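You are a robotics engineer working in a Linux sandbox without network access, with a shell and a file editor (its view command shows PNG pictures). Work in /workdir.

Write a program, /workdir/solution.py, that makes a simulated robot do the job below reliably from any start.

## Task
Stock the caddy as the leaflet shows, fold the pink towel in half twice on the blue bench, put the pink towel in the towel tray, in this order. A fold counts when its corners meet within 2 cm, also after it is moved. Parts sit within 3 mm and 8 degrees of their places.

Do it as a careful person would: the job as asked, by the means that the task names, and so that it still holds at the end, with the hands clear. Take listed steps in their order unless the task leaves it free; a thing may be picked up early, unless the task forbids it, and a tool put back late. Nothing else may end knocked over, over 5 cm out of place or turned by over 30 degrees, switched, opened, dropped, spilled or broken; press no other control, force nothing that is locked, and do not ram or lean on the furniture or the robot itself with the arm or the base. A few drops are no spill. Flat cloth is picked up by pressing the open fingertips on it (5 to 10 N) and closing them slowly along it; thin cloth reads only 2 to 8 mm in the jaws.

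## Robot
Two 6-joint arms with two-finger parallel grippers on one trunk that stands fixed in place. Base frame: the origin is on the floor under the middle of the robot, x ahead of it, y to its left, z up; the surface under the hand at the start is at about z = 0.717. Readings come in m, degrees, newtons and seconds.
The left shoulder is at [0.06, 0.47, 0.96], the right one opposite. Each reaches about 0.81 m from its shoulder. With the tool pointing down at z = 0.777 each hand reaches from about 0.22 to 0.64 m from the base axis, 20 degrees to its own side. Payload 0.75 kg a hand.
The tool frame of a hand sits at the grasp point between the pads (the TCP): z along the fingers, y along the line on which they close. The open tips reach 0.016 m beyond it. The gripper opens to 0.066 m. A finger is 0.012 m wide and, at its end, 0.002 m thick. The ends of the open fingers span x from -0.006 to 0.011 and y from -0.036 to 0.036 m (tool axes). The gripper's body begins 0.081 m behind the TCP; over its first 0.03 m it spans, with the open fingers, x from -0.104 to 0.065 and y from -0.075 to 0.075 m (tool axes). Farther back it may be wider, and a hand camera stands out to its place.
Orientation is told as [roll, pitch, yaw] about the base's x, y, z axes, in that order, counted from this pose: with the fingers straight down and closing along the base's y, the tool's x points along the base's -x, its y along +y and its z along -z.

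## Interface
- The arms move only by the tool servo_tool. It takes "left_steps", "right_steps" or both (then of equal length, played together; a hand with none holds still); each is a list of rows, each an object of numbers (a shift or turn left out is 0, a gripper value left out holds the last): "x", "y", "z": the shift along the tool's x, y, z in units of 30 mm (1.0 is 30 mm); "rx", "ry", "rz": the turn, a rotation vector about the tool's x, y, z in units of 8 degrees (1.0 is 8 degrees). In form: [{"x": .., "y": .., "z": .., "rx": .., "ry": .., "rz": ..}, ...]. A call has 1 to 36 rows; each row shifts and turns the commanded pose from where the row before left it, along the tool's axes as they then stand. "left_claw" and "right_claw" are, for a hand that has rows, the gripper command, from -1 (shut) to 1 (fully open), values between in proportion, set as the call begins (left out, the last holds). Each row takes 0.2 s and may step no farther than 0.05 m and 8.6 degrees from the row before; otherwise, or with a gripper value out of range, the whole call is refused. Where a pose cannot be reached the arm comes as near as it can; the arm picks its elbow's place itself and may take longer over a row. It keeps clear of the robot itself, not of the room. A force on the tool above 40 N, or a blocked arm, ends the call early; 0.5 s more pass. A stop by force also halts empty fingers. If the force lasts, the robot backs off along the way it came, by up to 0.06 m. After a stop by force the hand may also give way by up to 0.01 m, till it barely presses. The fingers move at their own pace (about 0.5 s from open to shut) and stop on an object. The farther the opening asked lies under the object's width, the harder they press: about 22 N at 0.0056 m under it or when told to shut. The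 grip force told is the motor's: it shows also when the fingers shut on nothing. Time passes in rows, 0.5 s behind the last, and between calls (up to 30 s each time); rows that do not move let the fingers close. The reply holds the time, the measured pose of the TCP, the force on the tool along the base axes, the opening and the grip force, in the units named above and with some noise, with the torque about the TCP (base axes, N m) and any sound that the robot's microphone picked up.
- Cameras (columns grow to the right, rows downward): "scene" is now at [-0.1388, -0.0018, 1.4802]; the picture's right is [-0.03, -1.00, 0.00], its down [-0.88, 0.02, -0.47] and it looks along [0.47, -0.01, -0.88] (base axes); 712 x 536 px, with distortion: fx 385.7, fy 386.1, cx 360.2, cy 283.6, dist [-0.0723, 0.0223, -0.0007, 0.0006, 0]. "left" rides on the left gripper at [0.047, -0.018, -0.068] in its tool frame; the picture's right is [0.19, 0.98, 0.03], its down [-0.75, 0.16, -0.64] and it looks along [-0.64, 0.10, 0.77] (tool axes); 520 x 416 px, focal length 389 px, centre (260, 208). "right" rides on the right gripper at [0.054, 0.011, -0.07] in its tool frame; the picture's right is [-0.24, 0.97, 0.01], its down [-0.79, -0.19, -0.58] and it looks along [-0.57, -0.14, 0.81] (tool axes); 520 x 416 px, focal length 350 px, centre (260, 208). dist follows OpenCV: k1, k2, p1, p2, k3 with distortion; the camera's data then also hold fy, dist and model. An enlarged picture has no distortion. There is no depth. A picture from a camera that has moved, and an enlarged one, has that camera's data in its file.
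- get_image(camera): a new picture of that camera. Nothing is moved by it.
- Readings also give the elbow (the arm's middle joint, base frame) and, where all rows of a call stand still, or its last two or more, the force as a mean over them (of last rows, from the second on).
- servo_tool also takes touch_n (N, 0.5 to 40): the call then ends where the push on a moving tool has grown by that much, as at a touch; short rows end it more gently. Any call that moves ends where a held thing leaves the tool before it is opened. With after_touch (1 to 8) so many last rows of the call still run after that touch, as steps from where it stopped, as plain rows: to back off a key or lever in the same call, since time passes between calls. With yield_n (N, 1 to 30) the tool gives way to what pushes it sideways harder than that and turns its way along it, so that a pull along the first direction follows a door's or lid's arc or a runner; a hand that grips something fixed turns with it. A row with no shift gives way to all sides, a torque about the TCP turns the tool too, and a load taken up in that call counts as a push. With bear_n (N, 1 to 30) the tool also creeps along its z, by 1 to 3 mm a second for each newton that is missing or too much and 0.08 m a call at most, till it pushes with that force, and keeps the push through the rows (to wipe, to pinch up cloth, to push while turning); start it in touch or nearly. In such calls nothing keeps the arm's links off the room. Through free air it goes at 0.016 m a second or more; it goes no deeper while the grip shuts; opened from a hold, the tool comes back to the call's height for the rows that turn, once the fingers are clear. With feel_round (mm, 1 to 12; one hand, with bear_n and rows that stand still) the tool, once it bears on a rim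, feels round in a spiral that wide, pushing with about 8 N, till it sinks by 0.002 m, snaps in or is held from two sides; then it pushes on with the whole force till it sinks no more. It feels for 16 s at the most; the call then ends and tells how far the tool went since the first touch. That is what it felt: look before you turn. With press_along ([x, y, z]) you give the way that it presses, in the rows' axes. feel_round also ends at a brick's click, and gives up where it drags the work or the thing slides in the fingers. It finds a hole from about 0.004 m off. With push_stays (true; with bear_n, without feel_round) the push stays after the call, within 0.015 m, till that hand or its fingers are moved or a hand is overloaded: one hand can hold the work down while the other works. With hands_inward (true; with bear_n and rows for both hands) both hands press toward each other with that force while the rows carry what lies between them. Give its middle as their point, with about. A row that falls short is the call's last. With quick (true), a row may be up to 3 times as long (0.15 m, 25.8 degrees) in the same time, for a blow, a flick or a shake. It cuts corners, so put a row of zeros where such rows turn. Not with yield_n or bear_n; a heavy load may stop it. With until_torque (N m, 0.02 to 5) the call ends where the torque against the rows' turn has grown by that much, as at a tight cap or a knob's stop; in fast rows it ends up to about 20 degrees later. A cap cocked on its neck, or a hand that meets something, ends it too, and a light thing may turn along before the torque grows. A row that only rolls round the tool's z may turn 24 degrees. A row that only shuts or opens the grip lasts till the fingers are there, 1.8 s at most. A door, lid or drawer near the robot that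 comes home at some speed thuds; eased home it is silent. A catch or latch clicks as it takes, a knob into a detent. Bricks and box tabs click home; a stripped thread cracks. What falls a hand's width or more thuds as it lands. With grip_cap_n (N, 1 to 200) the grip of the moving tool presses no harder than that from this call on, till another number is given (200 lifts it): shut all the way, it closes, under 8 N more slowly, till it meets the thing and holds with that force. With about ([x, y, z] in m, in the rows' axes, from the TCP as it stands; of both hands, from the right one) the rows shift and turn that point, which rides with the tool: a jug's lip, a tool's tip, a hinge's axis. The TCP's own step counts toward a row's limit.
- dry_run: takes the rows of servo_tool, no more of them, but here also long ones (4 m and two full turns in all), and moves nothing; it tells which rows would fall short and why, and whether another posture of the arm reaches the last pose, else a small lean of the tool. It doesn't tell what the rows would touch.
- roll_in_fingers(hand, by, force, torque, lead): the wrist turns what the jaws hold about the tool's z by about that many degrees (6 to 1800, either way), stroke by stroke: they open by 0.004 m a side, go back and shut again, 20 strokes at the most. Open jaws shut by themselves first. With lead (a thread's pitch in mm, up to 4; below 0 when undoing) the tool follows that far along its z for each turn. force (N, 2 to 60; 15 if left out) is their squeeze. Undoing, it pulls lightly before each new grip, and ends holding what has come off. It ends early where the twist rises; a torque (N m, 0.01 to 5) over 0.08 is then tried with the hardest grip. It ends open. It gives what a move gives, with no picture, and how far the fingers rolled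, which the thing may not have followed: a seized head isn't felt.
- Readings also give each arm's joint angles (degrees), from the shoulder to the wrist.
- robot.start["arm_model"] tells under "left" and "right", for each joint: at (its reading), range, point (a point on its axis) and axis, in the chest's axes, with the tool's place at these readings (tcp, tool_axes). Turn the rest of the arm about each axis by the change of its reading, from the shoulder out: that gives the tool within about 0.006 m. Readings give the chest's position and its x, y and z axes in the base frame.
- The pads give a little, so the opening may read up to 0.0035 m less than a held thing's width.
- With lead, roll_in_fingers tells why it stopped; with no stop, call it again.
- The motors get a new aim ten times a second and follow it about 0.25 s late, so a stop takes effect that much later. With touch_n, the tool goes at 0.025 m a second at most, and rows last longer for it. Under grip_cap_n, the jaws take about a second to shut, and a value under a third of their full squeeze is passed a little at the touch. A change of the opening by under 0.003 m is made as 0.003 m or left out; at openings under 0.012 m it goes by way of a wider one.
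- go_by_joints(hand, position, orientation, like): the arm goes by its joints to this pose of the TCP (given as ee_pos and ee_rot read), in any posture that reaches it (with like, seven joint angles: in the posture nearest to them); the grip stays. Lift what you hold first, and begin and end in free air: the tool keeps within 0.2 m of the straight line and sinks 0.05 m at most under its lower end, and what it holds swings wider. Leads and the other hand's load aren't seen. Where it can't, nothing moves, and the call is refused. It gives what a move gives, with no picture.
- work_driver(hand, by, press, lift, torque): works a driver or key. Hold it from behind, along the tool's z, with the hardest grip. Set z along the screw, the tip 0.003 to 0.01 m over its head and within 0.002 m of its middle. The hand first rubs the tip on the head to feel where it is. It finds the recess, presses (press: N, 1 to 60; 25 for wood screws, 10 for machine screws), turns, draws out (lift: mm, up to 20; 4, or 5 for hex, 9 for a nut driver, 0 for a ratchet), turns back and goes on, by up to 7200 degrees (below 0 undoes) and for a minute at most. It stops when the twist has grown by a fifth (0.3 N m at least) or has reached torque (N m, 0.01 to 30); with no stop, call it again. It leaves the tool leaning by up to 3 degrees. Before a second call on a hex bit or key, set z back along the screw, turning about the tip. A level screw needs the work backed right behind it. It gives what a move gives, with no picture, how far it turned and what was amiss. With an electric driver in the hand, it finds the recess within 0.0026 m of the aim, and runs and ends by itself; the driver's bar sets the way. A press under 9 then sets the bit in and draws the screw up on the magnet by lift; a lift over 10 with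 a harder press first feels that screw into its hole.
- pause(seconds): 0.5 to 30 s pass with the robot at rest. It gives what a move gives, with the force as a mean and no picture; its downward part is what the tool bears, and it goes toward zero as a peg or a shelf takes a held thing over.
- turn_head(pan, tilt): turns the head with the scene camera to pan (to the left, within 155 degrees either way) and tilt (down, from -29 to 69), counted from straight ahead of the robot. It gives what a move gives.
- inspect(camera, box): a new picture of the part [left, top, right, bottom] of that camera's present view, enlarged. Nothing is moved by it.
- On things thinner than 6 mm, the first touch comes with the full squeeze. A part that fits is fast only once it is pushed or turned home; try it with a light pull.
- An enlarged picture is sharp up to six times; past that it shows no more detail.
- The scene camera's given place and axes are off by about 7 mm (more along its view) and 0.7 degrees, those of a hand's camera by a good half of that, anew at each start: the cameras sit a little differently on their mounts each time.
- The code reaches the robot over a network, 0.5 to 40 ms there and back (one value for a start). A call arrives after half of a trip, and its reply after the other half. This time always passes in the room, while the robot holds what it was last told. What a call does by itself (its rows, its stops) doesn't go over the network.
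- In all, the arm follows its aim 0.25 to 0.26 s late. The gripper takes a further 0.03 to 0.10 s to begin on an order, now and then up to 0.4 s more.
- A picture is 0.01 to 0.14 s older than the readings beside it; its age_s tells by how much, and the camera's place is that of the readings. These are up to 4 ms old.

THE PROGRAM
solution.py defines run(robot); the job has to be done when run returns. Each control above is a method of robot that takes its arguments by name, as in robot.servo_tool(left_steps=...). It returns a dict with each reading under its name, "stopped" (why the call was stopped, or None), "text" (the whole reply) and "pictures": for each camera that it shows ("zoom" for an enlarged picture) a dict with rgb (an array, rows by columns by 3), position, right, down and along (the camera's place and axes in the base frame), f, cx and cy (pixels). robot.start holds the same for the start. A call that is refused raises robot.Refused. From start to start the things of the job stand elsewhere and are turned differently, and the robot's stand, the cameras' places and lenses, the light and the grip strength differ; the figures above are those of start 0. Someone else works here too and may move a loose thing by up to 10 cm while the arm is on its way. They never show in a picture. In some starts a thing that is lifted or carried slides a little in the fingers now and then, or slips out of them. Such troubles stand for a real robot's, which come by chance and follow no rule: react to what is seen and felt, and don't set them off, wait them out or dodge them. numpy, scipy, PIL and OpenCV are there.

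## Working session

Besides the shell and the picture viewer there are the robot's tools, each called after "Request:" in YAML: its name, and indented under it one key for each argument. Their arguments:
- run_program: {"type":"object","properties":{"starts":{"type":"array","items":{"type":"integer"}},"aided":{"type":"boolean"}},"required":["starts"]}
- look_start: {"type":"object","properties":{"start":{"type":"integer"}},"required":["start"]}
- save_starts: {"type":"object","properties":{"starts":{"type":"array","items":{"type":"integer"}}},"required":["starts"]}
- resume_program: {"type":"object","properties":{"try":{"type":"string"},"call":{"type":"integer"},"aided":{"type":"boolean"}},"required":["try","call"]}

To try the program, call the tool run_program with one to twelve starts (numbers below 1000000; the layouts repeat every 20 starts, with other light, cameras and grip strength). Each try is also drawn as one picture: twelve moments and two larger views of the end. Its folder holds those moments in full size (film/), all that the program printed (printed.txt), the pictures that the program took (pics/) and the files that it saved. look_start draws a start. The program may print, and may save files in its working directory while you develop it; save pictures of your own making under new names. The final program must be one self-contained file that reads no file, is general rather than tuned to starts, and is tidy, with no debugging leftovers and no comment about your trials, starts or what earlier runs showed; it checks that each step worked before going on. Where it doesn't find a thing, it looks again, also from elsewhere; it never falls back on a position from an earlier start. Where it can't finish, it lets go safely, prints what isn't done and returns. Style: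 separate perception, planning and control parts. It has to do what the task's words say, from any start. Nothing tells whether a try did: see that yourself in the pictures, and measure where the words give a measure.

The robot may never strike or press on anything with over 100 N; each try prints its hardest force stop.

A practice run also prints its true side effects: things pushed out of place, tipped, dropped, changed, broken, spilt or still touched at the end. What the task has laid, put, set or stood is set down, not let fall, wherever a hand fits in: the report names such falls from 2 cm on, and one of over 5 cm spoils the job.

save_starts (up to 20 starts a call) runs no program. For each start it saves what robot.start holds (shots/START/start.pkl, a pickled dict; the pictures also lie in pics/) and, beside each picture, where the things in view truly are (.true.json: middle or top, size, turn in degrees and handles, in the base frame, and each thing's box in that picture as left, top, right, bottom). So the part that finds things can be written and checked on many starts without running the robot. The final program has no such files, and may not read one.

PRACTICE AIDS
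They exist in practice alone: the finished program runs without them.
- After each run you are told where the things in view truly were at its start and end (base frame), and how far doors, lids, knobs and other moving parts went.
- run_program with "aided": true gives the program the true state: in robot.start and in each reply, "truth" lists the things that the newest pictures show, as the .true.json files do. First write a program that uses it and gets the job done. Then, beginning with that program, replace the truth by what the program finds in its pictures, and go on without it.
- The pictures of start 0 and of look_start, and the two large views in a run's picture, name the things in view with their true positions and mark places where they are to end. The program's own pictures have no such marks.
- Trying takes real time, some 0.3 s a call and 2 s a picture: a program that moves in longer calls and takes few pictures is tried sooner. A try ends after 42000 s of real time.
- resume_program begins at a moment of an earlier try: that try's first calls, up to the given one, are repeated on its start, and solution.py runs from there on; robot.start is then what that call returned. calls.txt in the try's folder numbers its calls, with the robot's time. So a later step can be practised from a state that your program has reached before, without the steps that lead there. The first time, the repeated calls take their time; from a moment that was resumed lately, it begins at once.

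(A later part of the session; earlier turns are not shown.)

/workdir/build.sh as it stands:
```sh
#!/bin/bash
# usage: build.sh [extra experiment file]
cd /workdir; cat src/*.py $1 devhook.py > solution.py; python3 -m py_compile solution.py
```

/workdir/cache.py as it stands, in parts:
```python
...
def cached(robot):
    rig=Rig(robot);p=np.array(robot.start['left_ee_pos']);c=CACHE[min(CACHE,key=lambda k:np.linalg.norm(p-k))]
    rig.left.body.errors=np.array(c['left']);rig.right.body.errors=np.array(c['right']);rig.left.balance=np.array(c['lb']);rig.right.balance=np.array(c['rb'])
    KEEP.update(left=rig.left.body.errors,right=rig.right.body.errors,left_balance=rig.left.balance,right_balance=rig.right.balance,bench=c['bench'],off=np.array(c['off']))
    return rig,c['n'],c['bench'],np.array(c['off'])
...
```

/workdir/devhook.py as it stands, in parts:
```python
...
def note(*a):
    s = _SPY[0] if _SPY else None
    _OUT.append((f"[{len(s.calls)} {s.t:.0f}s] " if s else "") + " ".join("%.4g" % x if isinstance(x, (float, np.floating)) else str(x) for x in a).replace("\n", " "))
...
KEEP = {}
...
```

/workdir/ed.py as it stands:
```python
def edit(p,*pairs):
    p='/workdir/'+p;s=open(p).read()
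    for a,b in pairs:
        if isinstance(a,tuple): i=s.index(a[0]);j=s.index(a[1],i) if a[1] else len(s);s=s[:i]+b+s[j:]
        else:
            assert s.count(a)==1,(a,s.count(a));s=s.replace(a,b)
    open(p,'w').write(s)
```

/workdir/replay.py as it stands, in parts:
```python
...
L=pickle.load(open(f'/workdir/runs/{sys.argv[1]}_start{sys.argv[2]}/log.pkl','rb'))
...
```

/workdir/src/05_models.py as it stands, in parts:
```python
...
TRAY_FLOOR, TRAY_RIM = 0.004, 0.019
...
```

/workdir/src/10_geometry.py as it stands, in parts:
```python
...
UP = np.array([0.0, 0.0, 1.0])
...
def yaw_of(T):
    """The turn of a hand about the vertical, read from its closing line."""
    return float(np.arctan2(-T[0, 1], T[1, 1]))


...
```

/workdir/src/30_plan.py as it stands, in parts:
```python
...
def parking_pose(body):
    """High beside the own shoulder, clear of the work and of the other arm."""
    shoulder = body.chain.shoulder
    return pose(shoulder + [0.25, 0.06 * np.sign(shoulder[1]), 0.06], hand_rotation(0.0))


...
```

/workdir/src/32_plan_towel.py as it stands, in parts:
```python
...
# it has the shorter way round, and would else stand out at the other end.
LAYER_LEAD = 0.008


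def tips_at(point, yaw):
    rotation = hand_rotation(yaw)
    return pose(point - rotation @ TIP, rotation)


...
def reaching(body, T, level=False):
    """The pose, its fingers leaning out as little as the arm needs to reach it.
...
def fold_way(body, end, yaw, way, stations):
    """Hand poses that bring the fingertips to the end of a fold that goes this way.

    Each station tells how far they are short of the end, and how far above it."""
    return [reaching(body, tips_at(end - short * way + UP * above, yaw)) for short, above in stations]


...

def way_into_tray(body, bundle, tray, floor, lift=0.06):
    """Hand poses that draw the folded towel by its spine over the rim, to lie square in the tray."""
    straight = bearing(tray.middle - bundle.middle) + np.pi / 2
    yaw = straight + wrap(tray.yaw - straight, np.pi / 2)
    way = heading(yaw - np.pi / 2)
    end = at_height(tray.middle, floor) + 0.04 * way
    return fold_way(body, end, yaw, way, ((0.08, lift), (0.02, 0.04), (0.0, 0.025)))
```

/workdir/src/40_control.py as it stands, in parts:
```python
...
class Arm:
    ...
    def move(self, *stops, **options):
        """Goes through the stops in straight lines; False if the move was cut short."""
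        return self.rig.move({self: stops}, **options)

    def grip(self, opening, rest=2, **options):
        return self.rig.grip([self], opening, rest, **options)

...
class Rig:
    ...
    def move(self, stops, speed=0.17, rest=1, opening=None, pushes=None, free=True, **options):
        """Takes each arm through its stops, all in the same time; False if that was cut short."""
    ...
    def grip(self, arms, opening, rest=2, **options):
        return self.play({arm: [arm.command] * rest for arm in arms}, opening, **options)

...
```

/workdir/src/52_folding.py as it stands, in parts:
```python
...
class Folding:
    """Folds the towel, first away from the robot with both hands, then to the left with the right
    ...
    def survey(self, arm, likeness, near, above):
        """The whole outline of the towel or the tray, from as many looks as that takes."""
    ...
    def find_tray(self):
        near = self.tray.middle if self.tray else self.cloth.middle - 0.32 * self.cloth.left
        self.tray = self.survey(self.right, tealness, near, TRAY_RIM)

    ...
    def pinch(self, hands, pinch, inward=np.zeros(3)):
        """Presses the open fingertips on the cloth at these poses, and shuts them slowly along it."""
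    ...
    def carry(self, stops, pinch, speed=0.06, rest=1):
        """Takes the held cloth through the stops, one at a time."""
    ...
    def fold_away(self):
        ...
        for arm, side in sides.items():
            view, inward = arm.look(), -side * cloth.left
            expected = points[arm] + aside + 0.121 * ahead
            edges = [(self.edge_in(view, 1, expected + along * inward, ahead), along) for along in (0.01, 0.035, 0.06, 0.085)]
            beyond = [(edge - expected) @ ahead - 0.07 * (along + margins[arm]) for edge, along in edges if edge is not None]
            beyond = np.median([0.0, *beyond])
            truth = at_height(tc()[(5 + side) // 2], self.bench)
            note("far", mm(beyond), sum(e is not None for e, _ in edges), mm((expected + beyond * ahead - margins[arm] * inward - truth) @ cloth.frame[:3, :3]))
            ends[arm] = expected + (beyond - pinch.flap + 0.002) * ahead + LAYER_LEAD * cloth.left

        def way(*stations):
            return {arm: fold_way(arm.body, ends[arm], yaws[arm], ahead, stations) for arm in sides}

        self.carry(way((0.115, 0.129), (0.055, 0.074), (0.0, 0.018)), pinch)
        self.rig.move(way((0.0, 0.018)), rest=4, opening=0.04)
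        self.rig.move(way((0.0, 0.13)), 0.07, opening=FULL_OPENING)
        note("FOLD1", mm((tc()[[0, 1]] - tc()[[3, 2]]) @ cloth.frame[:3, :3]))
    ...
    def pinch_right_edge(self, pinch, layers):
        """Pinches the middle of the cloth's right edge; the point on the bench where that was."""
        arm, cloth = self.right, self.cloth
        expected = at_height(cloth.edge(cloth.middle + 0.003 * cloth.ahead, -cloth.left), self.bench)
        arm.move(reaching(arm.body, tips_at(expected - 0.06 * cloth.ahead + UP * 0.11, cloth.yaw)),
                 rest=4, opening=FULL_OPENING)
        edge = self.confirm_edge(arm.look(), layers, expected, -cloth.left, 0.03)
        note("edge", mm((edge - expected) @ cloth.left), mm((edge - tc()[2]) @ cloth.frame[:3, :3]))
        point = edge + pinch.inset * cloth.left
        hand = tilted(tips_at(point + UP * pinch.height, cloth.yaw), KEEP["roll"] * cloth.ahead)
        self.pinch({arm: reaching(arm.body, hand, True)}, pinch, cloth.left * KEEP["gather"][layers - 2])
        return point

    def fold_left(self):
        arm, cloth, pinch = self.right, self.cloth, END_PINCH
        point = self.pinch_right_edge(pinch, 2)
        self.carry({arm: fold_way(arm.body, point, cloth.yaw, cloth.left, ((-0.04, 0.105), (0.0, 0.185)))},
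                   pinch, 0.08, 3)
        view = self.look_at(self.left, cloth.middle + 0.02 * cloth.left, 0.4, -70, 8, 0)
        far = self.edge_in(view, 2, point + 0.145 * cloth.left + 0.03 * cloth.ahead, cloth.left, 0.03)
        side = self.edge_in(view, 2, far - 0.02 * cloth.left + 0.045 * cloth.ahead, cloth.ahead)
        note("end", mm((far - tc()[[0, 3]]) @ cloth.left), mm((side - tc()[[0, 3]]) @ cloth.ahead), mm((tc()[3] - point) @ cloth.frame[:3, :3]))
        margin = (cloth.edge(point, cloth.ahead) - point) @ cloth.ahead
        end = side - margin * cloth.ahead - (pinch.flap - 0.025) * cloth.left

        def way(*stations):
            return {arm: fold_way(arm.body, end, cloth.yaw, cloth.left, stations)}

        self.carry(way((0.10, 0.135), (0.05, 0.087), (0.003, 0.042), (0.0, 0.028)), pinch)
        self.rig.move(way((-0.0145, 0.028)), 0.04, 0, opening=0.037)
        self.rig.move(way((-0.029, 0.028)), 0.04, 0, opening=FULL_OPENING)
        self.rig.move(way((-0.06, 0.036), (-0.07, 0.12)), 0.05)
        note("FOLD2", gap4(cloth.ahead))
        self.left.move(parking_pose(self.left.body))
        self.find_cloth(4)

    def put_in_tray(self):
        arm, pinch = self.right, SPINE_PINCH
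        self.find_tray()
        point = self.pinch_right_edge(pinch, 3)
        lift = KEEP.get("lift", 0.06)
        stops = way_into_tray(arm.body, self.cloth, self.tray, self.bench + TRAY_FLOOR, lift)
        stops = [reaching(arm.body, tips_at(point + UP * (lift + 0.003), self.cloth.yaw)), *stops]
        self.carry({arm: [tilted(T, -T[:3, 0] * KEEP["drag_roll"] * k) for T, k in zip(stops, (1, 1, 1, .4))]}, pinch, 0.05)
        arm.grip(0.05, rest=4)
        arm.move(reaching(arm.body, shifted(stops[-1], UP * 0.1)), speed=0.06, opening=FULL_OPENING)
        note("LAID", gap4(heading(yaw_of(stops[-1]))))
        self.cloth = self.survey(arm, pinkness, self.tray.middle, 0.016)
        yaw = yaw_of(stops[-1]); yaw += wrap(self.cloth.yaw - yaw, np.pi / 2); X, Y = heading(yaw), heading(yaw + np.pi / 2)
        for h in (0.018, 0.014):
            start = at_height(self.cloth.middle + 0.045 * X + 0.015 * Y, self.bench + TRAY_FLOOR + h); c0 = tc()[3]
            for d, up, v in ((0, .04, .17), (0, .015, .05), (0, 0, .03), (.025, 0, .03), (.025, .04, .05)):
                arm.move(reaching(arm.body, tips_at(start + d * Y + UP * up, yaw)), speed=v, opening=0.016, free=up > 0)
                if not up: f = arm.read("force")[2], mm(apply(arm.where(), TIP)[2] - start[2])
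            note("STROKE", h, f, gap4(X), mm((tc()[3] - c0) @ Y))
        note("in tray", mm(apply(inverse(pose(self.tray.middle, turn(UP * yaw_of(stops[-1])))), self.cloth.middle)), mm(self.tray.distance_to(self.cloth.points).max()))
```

```bash
cd /workdir && cat src/20_view.py src/24_parts.py
```

```text
# ======================================================================
# Perception: pictures
# ======================================================================

def told_camera(picture):
    axes = np.array([picture["right"], picture["down"], picture["along"]]).T
    return pose(picture["position"], Rotation.from_matrix(axes).as_matrix())


def sample(image, pixels):
    """Bilinear values of an image at a two-dimensional array of pixels; zero outside."""
    pixels = np.clip(pixels, -1e4, 1e4).astype(np.float32)
    return cv2.remap(image, pixels[..., 0], pixels[..., 1], cv2.INTER_LINEAR)


def to_hsv(rgb):
    return cv2.cvtColor(np.asarray(rgb, np.float32) / 255, cv2.COLOR_RGB2HSV)


def hue_match(hsv, hue, tolerance):
    return np.exp(-(wrap(hsv[..., 0] - hue, 360) / tolerance) ** 4)


def plane_grid(frame, half_x, half_y, cell):
    """Points of a level grid round a frame's origin; rows run along its x."""
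    x, y = np.meshgrid(np.arange(-half_x, half_x + cell / 2, cell),
                       np.arange(-half_y, half_y + cell / 2, cell), indexing="ij")
    return apply(frame, np.stack([x, y, 0 * x], -1))


def peaks(score, spacing, least, count):
    found = np.argwhere((score == ndimage.maximum_filter(score, spacing)) & (score > least))
    return [tuple(p) for p in found[np.argsort(-score[tuple(found.T)])[:count]]]


def summit(rows, columns):
    """Where, between its samples, each row has the peak that lies at the given column."""
    r, c = np.arange(len(rows)), np.clip(columns, 1, rows.shape[1] - 2)
    bend = np.minimum(rows[r, c - 1] - 2 * rows[r, c] + rows[r, c + 1], -1e-9)
    return c + np.clip(0.5 * (rows[r, c - 1] - rows[r, c + 1]) / bend, -1, 1)


def softened(misses, scale):
    """Residuals whose squares grow only slowly past the scale, so that outliers count little."""
    return np.sign(misses) * scale * np.sqrt(np.log1p((misses / scale) ** 2))


class View:
    """A picture of a hand's camera, placed by the present calibration of its arm."""

    def __init__(self, picture, body, joints, opening, balance):
        self.rgb = np.asarray(picture["rgb"], np.float32) * np.asarray(balance, np.float32)
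        self.glare = cv2.GaussianBlur(np.asarray(picture["rgb"], np.float32), (0, 0), 1.0) > 246
        self.focal = picture["f"]
        self.centre = np.array([picture["cx"], picture["cy"]]) - 0.5
        self.body, self.opening = body, opening
        self.joints = body.chain.solve(told_camera(picture) @ inverse(body.told_mount), joints)
        self.hsv = to_hsv(cv2.GaussianBlur(self.rgb, (0, 0), 0.7))
        self.place()

    def place(self):
        self.tool = self.body.tool(self.joints)
        self.camera = self.tool @ self.body.mount()
        self.clear = self._beside_fingers()

    def _beside_fingers(self):
        """One where the picture shows the room, zero where it shows the own fingers."""
        covered = np.zeros(self.rgb.shape[:2], np.uint8)
        for side in (-1, 1):
            self.paint(covered, apply(self.tool, finger_corners(self.opening, side)))
        clear = 1 - cv2.dilate(covered, np.ones((7, 7), np.uint8)).astype(np.float32)
        clear[[0, -1]], clear[:, [0, -1]] = 0, 0
        return clear

    def project(self, points, camera=None):
        local = apply(inverse(self.camera if camera is None else camera), points)
        return local[..., :2] / np.maximum(local[..., 2:], 1e-3) * self.focal + self.centre

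    def on_level(self, pixels, height):
        """Where the rays of these pixels meet a level plane."""
        local = (np.asarray(pixels, float) - self.centre) / self.focal
        rays = np.concatenate([local, np.ones_like(local[..., :1])], -1) @ self.camera[:3, :3].T
        eye = self.camera[:3, 3]
        return eye + rays * (height - eye[2]) / np.minimum(rays[..., 2:], -1e-3)

    def paint(self, mask, points, value=1):
        """Fills the outline of a convex solid into a mask."""
        pixels = np.round(np.clip(self.project(points), -2e4, 2e4)).astype(np.int32)
        cv2.fillConvexPoly(mask, cv2.convexHull(pixels), value)

    def beside(self, things):
        """One where neither the fingers nor these things are in the way."""
        free = self.clear.copy()
        for thing in things:
            self.paint(free, thing.hull(), 0)
        return free

    def across(self, points, tangents, camera=None):
        """The pixels of points on an edge, and the edge's normals in the picture."""
        pixels = self.project(points, camera)
        along = unit(self.project(points + 1e-4 * tangents, camera) - pixels)
        return pixels, along[:, ::-1] * [-1, 1]


# ======================================================================
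# Perception: the parts
# ======================================================================

@dataclass(eq=False)
class Part:
    """A part; its frame lies in the middle of its foot."""
    kind: Kind
    scale: float
    frame: np.ndarray
    seated: bool = False

    @property
    def foot(self):
        return self.frame[:3, 3]

    @property
    def height(self):
        return self.kind.profile[-1][0] * self.scale / 1000

    @property
    def heart(self):
        """The point on its axis that the edges seen from above fix best."""
        return apply(self.frame, UP * 0.75 * self.height)

    def width(self, hand):
        """The part's width along a hand's closing line."""
        across = np.abs(hand[:3, 1] @ self.frame[:3, :2]).argmax()
        return 2 * (self.kind.radius + self.kind.core[across]) * self.scale / 1000

    def at(self, frame):
        return replace(self, frame=frame)

    def hoops(self):
        """Points round the part at each height of its profile, in its own frame."""
        core, outward = cross_section(self.kind.core)
        return np.array([core + radius * outward + height * UP
                         for height, radius, _ in self.kind.profile]) * self.scale / 1000

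    def hull(self):
        return apply(self.frame, self.hoops()).reshape(-1, 3)

    def distance_to(self, points):
        """How far points are from the part's bounding prism; negative inside it."""
        local = apply(inverse(self.frame), points) * 1000 / self.scale
        beside = np.linalg.norm(np.maximum(np.abs(local[..., :2]) - self.kind.core, 0), axis=-1)
        half = self.kind.profile[-1][0] / 2
        beyond = np.abs(local[..., 2] - half) - half
        return np.maximum(beside - self.kind.radius, beyond) * self.scale / 1000


@dataclass
class Fit:
    """A part as fitted to pictures: how many edge points were sought and how many agree."""
    part: Part
    agreeing: int
    sought: int

    @property
    def share(self):
        return self.agreeing / (self.sought + 15)


def without(things, thing):
    return [other for other in things if other is not thing]


@lru_cache(None)
def cross_section(half_sides):
    """Points round a core rectangle, or a core point, and the way outward from each."""
    if not any(half_sides):
        return np.zeros((60, 3)), circle(60)
    corners = np.array([[1, -1, 0], [1, 1, 0], [-1, 1, 0], [-1, -1, 0]]) * [*half_sides, 0]
    core, angles = [], []
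    for side in range(4):
        end = corners[(side + 1) % 4]
        core += [*np.linspace(corners[side], end, 8 if side % 2 else 14), end, end, end]
        angles += [side] * (8 if side % 2 else 14) + [side + 0.25, side + 0.5, side + 0.75]
    return np.array(core), np.array([heading(a * np.pi / 2) for a in angles])


@lru_cache(None)
def paint_axis(colour):
    """The direction in RGB along which a colour stands out."""
    if colour == "white":
        return unit(np.ones(3))
    pure = cv2.cvtColor(np.float32([[[HUES[colour][0], 1, 1]]]), cv2.COLOR_HSV2RGB)[0, 0]
    return unit(pure - pure.mean())


def likeness(hsv, colour):
    """From zero to one: how much a pixel looks like a part of this colour."""
    if colour == "white":
        return np.clip((0.3 - hsv[..., 1]) / 0.1, 0, 1) * np.clip(hsv[..., 2] / 0.15 - 1, 0, 1)
    least = 0.4 if colour == "blue" else 0.2
    return (hue_match(hsv, HUES[colour][0], 1.2 * HUES[colour][1])
            * np.clip((hsv[..., 1] - least) / 0.2, 0, 1) * (hsv[..., 2] > 0.08))


def expected_edges(part, view):
    """Points and tangents (part frame) where the part's colour would end, seen from this view."""
    hoops = part.hoops()
    outward = cross_section(part.kind.core)[1]
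    around = np.cross(UP, outward)
    eye = apply(inverse(part.frame), view.camera[:3, 3])
    normals = [-UP + 0 * outward, *np.cross(around, np.diff(hoops, axis=0)), UP + 0 * outward]
    faces = [((eye - hoop) * normal).sum(1) > 0 for hoop, normal in zip([*hoops, hoops[-1]], normals)]
    shows = [look for _, _, look in part.kind.profile] + [PAINT]
    painted = [face & (look == PAINT) for face, look in zip(faces, shows)]
    points, tangents = [], []
    for level, hoop in enumerate(hoops):
        ends = painted[level] != painted[level + 1]
        points.append(hoop[ends])
        tangents.append(around[ends])
        if level and shows[level] == PAINT:
            for n in np.flatnonzero(faces[level] != np.roll(faces[level], 1)):
                rise = hoop[n] - hoops[level - 1, n]
                count = int(rise[2] / 0.0025)
                points.append(hoop[n] - rise * (np.arange(count)[:, None] + 0.5) / max(count, 1))
                tangents.append(np.tile(unit(rise), (count, 1)))
    return np.concatenate(points), np.concatenate(tangents)


def sketch(part, view, others):
    """What each pixel should show: the part's paint, something else, or nothing certain."""
    drawing = np.full(view.clear.shape, LABEL, np.uint8)
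    hoops = apply(part.frame, part.hoops())
    eye = view.camera[:3, 3]
    levels = sorted(range(1, len(hoops)),
                    key=lambda n: -np.linalg.norm(hoops[n - 1:n + 1].mean((0, 1)) - eye))
    nearer = [o for o in others if flat_distance(o.foot, eye) < flat_distance(part.foot, eye)]
    for other in others:
        view.paint(drawing, other.hull(), GLASS)
    if part.seated:
        core, outward = cross_section(part.kind.core)
        ring = (core + (part.kind.radius + 6) * outward) / 1000 + UP * HOLE_DEPTH
        view.paint(drawing, apply(part.frame, ring * part.scale), GLASS)
    for level in levels:
        view.paint(drawing, hoops[level - 1:level + 1].reshape(-1, 3), part.kind.profile[level][2])
    for other in nearer:
        view.paint(drawing, other.hull(), GLASS)
    drawing[view.clear == 0] = GLASS
    return drawing


def pick(image, pixels):
    """The nearest pixels of an image; outside it, those of its border."""
    u, v = np.moveaxis(np.round(np.clip(pixels, 0, np.subtract(image.shape[1::-1], 1))), -1, 0)
    return image[v.astype(int), u.astype(int)]


def visible_edges(part, view, others):
    """The expected edges that nothing hides, with normals that point away from the paint."""
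    points, tangents = expected_edges(part, view)
    pixels, normals = view.across(apply(part.frame, points), tangents @ part.frame[:3, :3].T)
    drawing = sketch(part, view, others)
    behind, ahead = pick(drawing, pixels - 3 * normals), pick(drawing, pixels + 3 * normals)
    normals = np.where((ahead == PAINT)[:, None], -normals, normals)
    seen = (behind + ahead == PAINT + LABEL) & (points[:, 2] >= part.seated * HOLE_DEPTH * part.scale)
    edges = [(points[seen], pixels[seen], normals[seen])]
    if part.kind.bore:
        points = circle(60) * part.kind.bore * part.scale / 1000 + UP * part.height
        pixels, normals = view.across(apply(part.frame, points),
                                      np.cross(circle(60), UP) @ part.frame[:3, :3].T)
        seen = (pick(drawing, pixels + 3 * normals) == PAINT) & (pick(drawing, pixels) == PAINT)
        edges.append((points[seen], pixels[seen], normals[seen]))
    return [np.concatenate(column) for column in zip(*edges)]


def trace_part(part, view, others, span):
    """Edge points (part frame) found within span metres, their pixels and normals, and how
    many were looked for."""
    points, pixels, normals = visible_edges(part, view, others)
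    if not len(points):
        return points, pixels, normals, 0
    reach = 1.5 + span * view.focal / np.linalg.norm(part.foot - view.camera[:3, 3])
    steps = np.arange(-reach - 6, reach + 3, 0.5)
    rgb = sample(view.rgb, pixels[:, None] + normals[:, None] * steps[:, None])
    slope = -ndimage.gaussian_filter1d(rgb, 2, axis=1, order=1)
    fading = slope @ paint_axis(part.kind.colour)
    change = np.linalg.norm(slope, axis=2) + 1e-6
    strength = np.hypot(fading, 0.6 * change) * np.clip(0.3 + 5 * fading / change, 0, 1)
    alike = likeness(to_hsv(rgb), part.kind.colour)
    inside = np.roll(ndimage.maximum_filter1d(alike, 11, axis=1), 7, axis=1)
    at = (strength * inside * np.exp(-0.5 * (steps / reach) ** 2))[:, 12:-6].argmax(1) + 12
    rows = np.arange(len(at))
    good = ((strength[rows, at] > 1.0) & (inside[rows, at] > 0.3)
            & (strength[rows, at] >= np.maximum(strength[rows, at - 2], strength[rows, at + 2])))
    pixels = pixels + normals * (steps[0] + 0.5 * summit(strength, at))[:, None]
    return points[good], pixels[good], normals[good], len(points)


def fit_part(part, views, freedom, others=(), spans=(0.005, 0.002, 0.001)):
    """Moves a part (freedom: the likely shift and turn along its own axes) onto its edges."""
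    freedom, start, z = np.asarray(freedom, float), part.frame, np.zeros(6)
    middle = pose(UP * part.height * 0.75)

    def frame_for(z):
        return start @ middle @ twist(z * freedom) @ inverse(middle)

    for span in spans:
        traces = [trace_part(part, view, others, span) for view in views]

        def misses(z):
            return np.concatenate([
                ((view.project(apply(frame_for(z), points)) - pixels) * normals).sum(1)
                / (0.3 + 0.15 * span * view.focal / np.linalg.norm(start[:3, 3] - view.camera[:3, 3]))
                for view, (points, pixels, normals, _) in zip(views, traces)])

        z = least_squares(lambda z: np.r_[softened(misses(z), 1.5), 3 * z], z, xtol=1e-3, ftol=1e-4).x
        part = part.at(frame_for(z))
    return Fit(part, int(np.sum(np.abs(misses(z)) < 2.5)), sum(trace[3] for trace in traces))


def standing_freedom(kind):
    return [0.01, 0.01, 0.001, 0, 0, 0.3 if any(kind.core) else 0]


def fit_held_part(held, view, others):
    """Where a part sits in the fingers now (tool frame); it may have slid or swung in them."""
    freedom = [0.004, 0.004, 0.004, 0.06, 0.06, 0.05 * any(held.kind.core)]
    fits = []
    for ahead, down, swing in product((0, 0.006, -0.006), (0, 0.008), (0, 0.2, -0.2)):
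        slid = pose(TIP + [ahead, 0, down], turn([0, swing, 0])) @ pose(-TIP)
        fits.append(fit_part(held.at(view.tool @ slid @ held.frame), [view], freedom, others,
                             (0.004, 0.002, 0.001, 0.001)))
        if fits[-1].share > 0.6:
            break
    best = max(fits, key=lambda fit: fit.share + 0.05 * (fit is fits[0]))
    return replace(best, part=held.at(inverse(view.tool) @ best.part.frame))


def track_caddy(view, caddy, seated, others):
    """The caddy, moved a little onto the rings in this view; None if it is no longer there."""
    free = cv2.erode(view.beside([*seated, *others]), np.ones((15, 15), np.uint8))
    rings = np.array([[x, y, 0] + radius * circle(40) for _, x, y, radius in RINGS])
    sought = np.sum(sample(free, view.project(caddy.point(rings))) > 0.99)
    points, pixels, normals = trace_rings(view, inverse(caddy.frame) @ view.camera, caddy.scale, 4)
    seen = pick(free, pixels) > 0

    def frame_for(z):
        return caddy.frame @ pose([0.002 * z[0], 0.002 * z[1], 0], turn(UP * 0.003 * z[2]))

    def misses(z):
        return ((view.project(apply(frame_for(z), points)) - pixels) * normals).sum(1)[seen]

    z = least_squares(lambda z: np.r_[softened(misses(z), 1.5), 4 * z], np.zeros(3)).x
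    on_rings = np.sum(np.abs(misses(z)) < 2)
    fits = [fit_part(part, [view], [0.002, 0.002, 0, 0, 0, 0], [*without(seated, part), *others], (0.002,))
            for part in seated]
    agreeing, sought = on_rings + sum(f.agreeing for f in fits), sought + sum(f.sought for f in fits)
    note("caddy", on_rings, agreeing, sought, z * [2, 2, .17])
    if agreeing < 0.35 * (sought - 20):
        return None
    return Caddy(frame_for(z), caddy.scale) if on_rings >= 30 else caddy


def round_top_candidates(kind, scale, views, grid, cell):
    """Frames of the likeliest upright places of a round part; the grid lies at its top's height."""
    pixels = [view.project(grid) for view in views]
    weights = sum(sample(view.clear, p) for view, p in zip(views, pixels))
    alike = sum(sample(likeness(view.hsv, kind.colour) * view.hsv[..., 1] * view.clear, p)
                for view, p in zip(views, pixels)) / np.maximum(weights, 1.5)
    radius = kind.profile[-2][1] * scale / 1000
    steps = np.arange(-20, 21) * cell
    distance = np.hypot(*np.meshgrid(steps, steps))
    disc, around = 1.0 * (distance < radius), 1.0 * (abs(distance - radius - 0.005) < 0.004)
    score = cv2.filter2D(alike ** 2, -1, disc / disc.sum() - around / around.sum())
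    return [pose(grid[p]) for p in peaks(score, 9, 0.01, kind.count + 2)]


def white_top_candidates(kind, scale, views, grid, cell, others):
    """The same for the white box, whose top is lighter than what lies on each of its sides."""
    layers = []
    for view in views:
        pixels = view.project(grid)
        light = np.log(sample(view.rgb.min(2), pixels) + 20)
        layers.append(np.ma.masked_where(sample(view.beside(others), pixels) < 0.99, light))
    light = np.ma.stack(layers).min(0)
    known = np.float32(~np.ma.getmaskarray(light))
    light = np.float32(light.filled(0))
    half = (np.array(kind.core) + kind.profile[-1][1]) * scale / 1000
    steps = np.arange(-16, 17) * cell
    offsets = np.stack([*np.meshgrid(steps, steps, indexing="ij"), np.zeros((33, 33))], -1)

    def mean(area):
        cover = cv2.filter2D(known, -1, area / area.sum())
        return np.where(cover > 0.3, cv2.filter2D(light, -1, area / area.sum()) / (cover + 1e-6), np.nan)

    angles, scores = np.radians(np.arange(0, 180, 10)), []
    for angle in angles:
        local = (offsets @ turn(UP * angle))[..., :2]
        within = np.abs(local) < half
        sides = [mean(within[..., 1 - axis] & (abs(sign * local[..., axis] - half[axis] - 0.005) < 0.003))
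                 for axis, sign in product((0, 1), (-1, 1))]
        ends = [mean(within.all(-1) & (sign * local[..., 1] > 0)) for sign in (-1, 1)]
        steps_up = np.clip(np.minimum(*ends) - np.array(sides), -0.1, 0.25)
        scores.append(np.nan_to_num(steps_up).mean(0) + np.nan_to_num(np.fmin.reduce(steps_up)))
    best = np.argmax(scores, 0)
    return [pose(grid[p], turn(UP * angles[best[p]])) for p in peaks(np.max(scores, 0), 9, 0.02, 4)]


def find_parts(views, caddy, wanted, known=()):
    """The wanted kinds of parts (a kind may be listed twice) that stand on the board."""
    parts, cell = [], 0.002
    for kind in sorted(set(wanted), key=lambda k: (k.colour == "white", -k.profile[-1][0])):
        height = kind.profile[-1][0] * caddy.scale / 1000
        centre = caddy.frame @ pose([-0.16, 0.0, caddy.board_height + height - caddy.top])
        grid = plane_grid(pose(centre[:3, 3]), 0.26, 0.26, cell)
        others = [*known, *parts]
        if kind.colour == "white":
            tops = white_top_candidates(kind, caddy.scale, views, grid, cell, others)
        else:
            tops = round_top_candidates(kind, caddy.scale, views, grid, cell)
        fits = [fit_part(Part(kind, caddy.scale, shifted(top, -UP * height)), views,
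                         standing_freedom(kind), others) for top in tops]
        missing = wanted.count(kind)
        note('  cand', kind.name, [(f.agreeing, f.sought) for f in fits])
        for fit in sorted(fits, key=lambda fit: -fit.share):
            if (missing and fit.share > 0.5 and fit.agreeing > 70
                    and all(flat_distance(fit.part.foot, o.foot) > 0.018 for o in [*known, *parts])):
                parts.append(fit.part)
                missing -= 1
    return parts
```

View /workdir/start0/pics/000_scene.png

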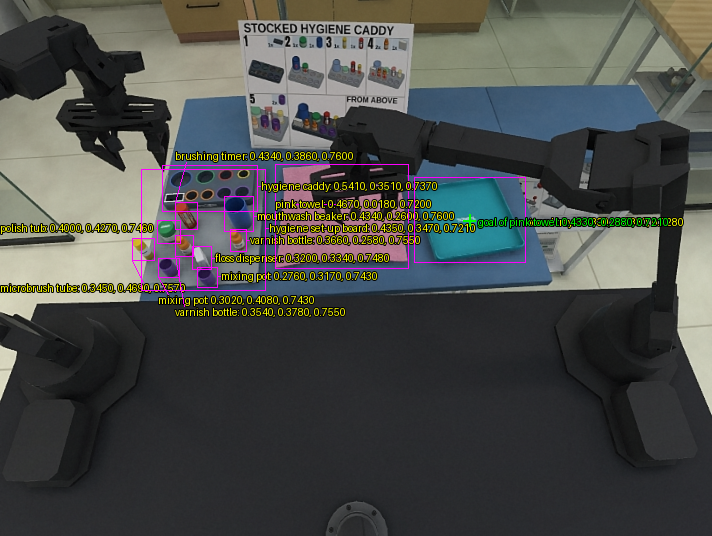

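```bash
cd /workdir; cat ed.py replay.py calls.py tl.py lib.py; cat src/22_calib.py | sed -n 1,60p; ls runs | tail -12; ls runs/022_start14
```

```text
def edit(p,*pairs):
    p='/workdir/'+p;s=open(p).read()
    for a,b in pairs:
        if isinstance(a,tuple): i=s.index(a[0]);j=s.index(a[1],i) if a[1] else len(s);s=s[:i]+b+s[j:]
        else:
            assert s.count(a)==1,(a,s.count(a));s=s.replace(a,b)
    open(p,'w').write(s)
"""replay.py RUN start : run solution.py against the logged replies (loosely matched)"""
import sys,pickle,runpy,os
L=pickle.load(open(f'/workdir/runs/{sys.argv[1]}_start{sys.argv[2]}/log.pkl','rb'))
class End(BaseException): pass
class R:
    start=L['start'];Refused=type('Refused',(Exception,),{});i=0;last=L['start']
    def servo_tool(s,**k):
        if s.i>=len(L['calls']): raise RuntimeError('END OF LOG')
        if L['calls'][s.i][0]=='servo_tool': s.last=L['calls'][s.i][2];s.i+=1
        return s.last
    def get_image(s,camera,**k):
        while s.i<len(L['calls']) and L['calls'][s.i][1].get('camera')!=camera:
            if L['calls'][s.i][0]=='servo_tool': s.last.update(L['calls'][s.i][2])
            s.i+=1
        if s.i>=len(L['calls']): raise RuntimeError('END OF LOG')
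        s.i+=1;return L['calls'][s.i-1][2]
    inspect=get_image
os.makedirs('/workdir/tmp/rp',exist_ok=True);os.chdir('/workdir/tmp/rp')
runpy.run_path('/workdir/solution.py')['run'](R());print(open('out.txt').read())
import sys,pickle,numpy as np
from mont import mont
# usage: calls.py RUN cols width start:call,call ...
ims=[];lab=[]
for a in sys.argv[4:]:
    s,cs=a.split(':');L=pickle.load(open(f'runs/{sys.argv[1]}_start{s}/log.pkl','rb'))
    for c in map(int,cs.split(',')):
        while L['calls'][c-1][0] not in('get_image','inspect'): c-=1
        n,k,r=L['calls'][c-1];im=np.array(list(r['pictures'].values())[0]['rgb'],np.uint8)[:,:,::-1]
        ims.append((im if k['camera']=='scene' else im[::-1,::-1]).copy());lab.append(f'{s}:{c} {k["camera"][0]}')
mont(ims,int(sys.argv[2]),'tmp/m.png',int(sys.argv[3]),lab)
import sys,pickle,numpy as np
np.set_printoptions(linewidth=220)
L=pickle.load(open(f'runs/{sys.argv[1]}_start{sys.argv[2]}/log.pkl','rb'));a,b=int(sys.argv[3]),int(sys.argv[4])
c0=None
for i,(n,k,r) in enumerate(L['calls']):
    t=[t for t in r.get('truth',[]) if t['name']=='pink towel']
    if not t or n!='servo_tool' or not a<=i+1<=b: continue
    s='right' if 'right_steps' in k else 'left'
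    y=np.radians(r[s+'_ee_rot'][2]);c=np.array(t[0]['own_corners']);p=np.array(r[s+'_ee_pos'])
    if c0 is None: c0=c[3];p0=p;y0=y
    y-=y0;R=np.array([[np.cos(y),-np.sin(y),0],[np.sin(y),np.cos(y),0],[0,0,1]]);m=lambda v:np.round(v*1e3).astype(int).tolist()
    d=(c-c[3])@R
    print(i+1,s[0],r[s+'_finger_gap'],m(p-p0),r[s+'_force'][2],'c3',m(c[3]-c0),'x',m(d[:3,0]),'y',m(d[:3,1]),'z',m(d[:3,2]))
import glob
def note(*a): print(*a)
def true(n): return []
KEEP={}
for _f in sorted(glob.glob('/workdir/src/*.py')): exec(compile(open(_f).read(),_f,'exec'))
from dev import start,truth,rmat,mont,pickle,json
class FakeRobot:
    def __init__(s,st): s.start=st
def bgr(v): return np.clip(v.rgb,0,255).astype(np.uint8)[:,:,::-1].copy()
def load(d,balance=True):
    """rig, list of views (with .call, .truth, .side) of a logged run"""
    L=pickle.load(open(d+'/log.pkl','rb'));rig=Rig(FakeRobot(L['start']));K=L['keep'];V=[]
    for a in(rig.left,rig.right):
        if a.side in K: a.body.errors=K[a.side]
        if balance and a.side+'_balance' in K: a.balance=K[a.side+'_balance']
    for i,(name,k,r) in enumerate(L['calls']):
        if 'left_ee_pos' in r: rig.state=r
        if name in('get_image','inspect') and k['camera']!='scene':
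            v=getattr(rig,k['camera']).view_of(list(r['pictures'].values())[0]);v.call=i+1;v.truth=r.get('truth');v.side=k['camera'];V.append(v)
    return rig,V,(Caddy(*K['caddy']) if 'caddy' in K else None),L
def truth_map(caddy,tr):
    """transform from true base frame to the arm's calibrated frame, by the caddy"""
    t=[t for t in tr if t['name']=='hygiene caddy'][0]
    yaw=bearing(caddy.frame[:3,0]);ty=yaw+wrap(np.radians(t['turn'] if 'turn' in t else t['yaw'])-yaw,np.pi/2)
    F=pose([t['centre'][0],t['centre'][1],t['centre'][2]+t['size'][2]/2],turn(UP*ty))
    return caddy.frame@inverse(F)
def replay(L,side='left'):
    """(call number, call, reply, commanded joints, read joints) for each servo call"""
    rig=Rig(FakeRobot(L['start']));arm=getattr(rig,side);C=arm.reading();out=[]
    for i,(name,k,r) in enumerate(L['calls']):
        if name!='servo_tool' or side+'_steps' not in k: continue
        for w in k[side+'_steps']: C=C@twist(np.r_[np.array([w[a] for a in 'xyz'])*.03,np.radians([w['r'+a]*8 for a in 'xyz'])])
        rig.state=r;q=arm.joints();out.append((i+1,k,r,arm.body.chain.solve(C,q),q))
        if r['stopped'] or 'out of reach' in r['text']: C=arm.reading()
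    return out
def show_fit(part,v,others=(),size=400,span=.001,margin=.25):
    px=v.project(part.hull());c=(px.max(0)+px.min(0))/2;w=(px.max(0)-px.min(0)).max()*(1+margin);k=size/w
    A=np.array([[k,0,size/2-k*c[0]],[0,k,size/2-k*c[1]]]);im=cv2.warpAffine(bgr(v),A,(size,size),flags=cv2.INTER_CUBIC)
    f=lambda p:tuple(np.round(A@[*p,1]).astype(int).tolist())
    for p in v.project(apply(part.frame,expected_edges(part,v)[0])): cv2.circle(im,f(p),1,(255,255,0),-1)
    for p in trace_part(part,v,others,span)[1]: cv2.circle(im,f(p),1,(255,0,255),-1)
    return im
# ======================================================================
# Perception: the caddy, and the arms' calibration
# ======================================================================

@dataclass
class Caddy:
    frame: np.ndarray
    scale: float

    @property
    def top(self):
        return self.frame[2, 3]

    @property
    def board_height(self):
        return self.top - CADDY_SIZE[2] * self.scale

    def point(self, local):
        return apply(self.frame, np.asarray(local) * self.scale)

    def seat(self, hole):
        """The frame of a part that stands in this hole."""
        return pose(self.point([hole[1], hole[2], -HOLE_DEPTH]), self.frame[:3, :3])

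    def part_in(self, hole):
        return Part(KINDS[hole[0]], self.scale, self.seat(hole), seated=True)


def ring_strength(hsv, colour):
    return hue_match(hsv, HUES[colour][0], 1.2 * HUES[colour][1]) * hsv[..., 1] * hsv[..., 2]


def ring_candidates(view, grid, cell, scale):
    """For each ring of the caddy, the likeliest places on a level grid, as complex numbers."""
    hsv = to_hsv(sample(view.rgb, view.project(grid)))
    steps = np.arange(-22, 23) * cell
    distance = np.hypot(*np.meshgrid(steps, steps))
    found = []
    for colour, _, _, radius in RINGS:
        band = np.exp(-((distance - radius * scale) / 0.003) ** 2)
        hole = 1.0 * (distance < 0.7 * radius * scale)
        around = np.exp(-((distance - radius * scale - 0.007) / 0.002) ** 2)
        template = band / band.sum() - 0.7 * hole / hole.sum() - 0.4 * around / around.sum()
        score = cv2.filter2D(ring_strength(hsv, colour), -1, template)
        found.append([complex(*grid[p][:2]) for p in peaks(score, 9, 0.008, 5)])
    return found


def match_rings(candidates, scale):
    """The largest set of candidates that lie to each other as the caddy's rings do."""
    model = (RING_CENTRES[:, 0] + 1j * RING_CENTRES[:, 1]) * scale
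    best, best_score = {}, 0.0
    for i, j in combinations(range(len(RINGS)), 2):
        for a, b in product(candidates[i], candidates[j]):
            factor = (a - b) / (model[i] - model[j])
            if not 0.75 < abs(factor) < 1.3:
                continue
            matched, score = {}, 0.0
            for n, places in enumerate(candidates):
                misses = [abs(a + factor * (model[n] - model[i]) - p) for p in places]
019_start16
020_start0
020_start19
020_start2
021_start0
021_start14
021_start16
021_start2
022_start0
022_start14
022_start16
022_start2
calls.txt
film
film.png
log.pkl
out.txt
pics
printed.txt
solution.py
```

```bash
cd /workdir && python3 - <<'E'
from ed import edit
edit('src/52_folding.py',
 ('* ahead + LAYER_LEAD * cloth.left','* ahead + LAYER_LEAD * (side > 0) * cloth.left'),
 ('KEEP["roll"] * cloth.ahead','EDGE_ROLL * cloth.ahead'),
 (', cloth.left * KEEP["gather"][layers - 2])',', cloth.left)'),
 ('(pinch.flap - 0.025) * cloth.left','(pinch.flap - 0.028) * cloth.left'),
 (('        lift = KEEP.get','        arm.grip(0.05, rest=4)'),'''        stops = way_into_tray(arm.body, point, self.cloth, self.tray, self.bench + TRAY_FLOOR)
        self.carry({arm: stops}, pinch, 0.05)
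'''),
 (('        yaw = yaw_of(stops[-1]); yaw','        note("in tray"'),''))
edit('src/32_plan_towel.py',
 ('def way_into_tray(body, bundle, tray, floor, lift=0.06):','def way_into_tray(body, spine, bundle, tray, floor):'),
 ('    return fold_way(body, end, yaw, way, ((0.08, lift), (0.02, 0.04), (0.0, 0.025)))','''    return [reaching(body, tips_at(spine + UP * 0.048, bundle.yaw)),
            *fold_way(body, end, yaw, way, ((0.08, 0.045), (0.02, 0.04), (0.0, 0.025)))]'''),
 ('LAYER_LEAD = 0.008\n','''LAYER_LEAD = 0.008
# The turn by which the finger that stands beyond a thick edge is brought down to the bench.
EDGE_ROLL = 0.07
'''))
E
cat > ex10.py <<'E'
def run(robot):
    rig,n,bench,off=cached(robot);L,R=rig.left,rig.right
    F=Folding(rig,bench,[]);L.move(parking_pose(L.body))
    F.cloth=F.survey(R,pinkness,[.47,0,0],.003);F.find_tray()
    F.fold_away();F.fold_left();F.put_in_tray()
E
./build.sh "cache.py ex10.py" && python3 replay.py 022 14 | tail -5 | cut -c1-250
```

```text
[85 150s] LAID ('x', [0, -3, -7], 'y', [-4, -6, -14], 'xy', 16, '3d', 23)
[89 156s] survey 2 [554, -319, 736] [146, 153] 10.44 0.9201
[89 156s] in tray [-7, -1, -3] -39
[89 156s] wall 3.106 cpu 3.18
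```

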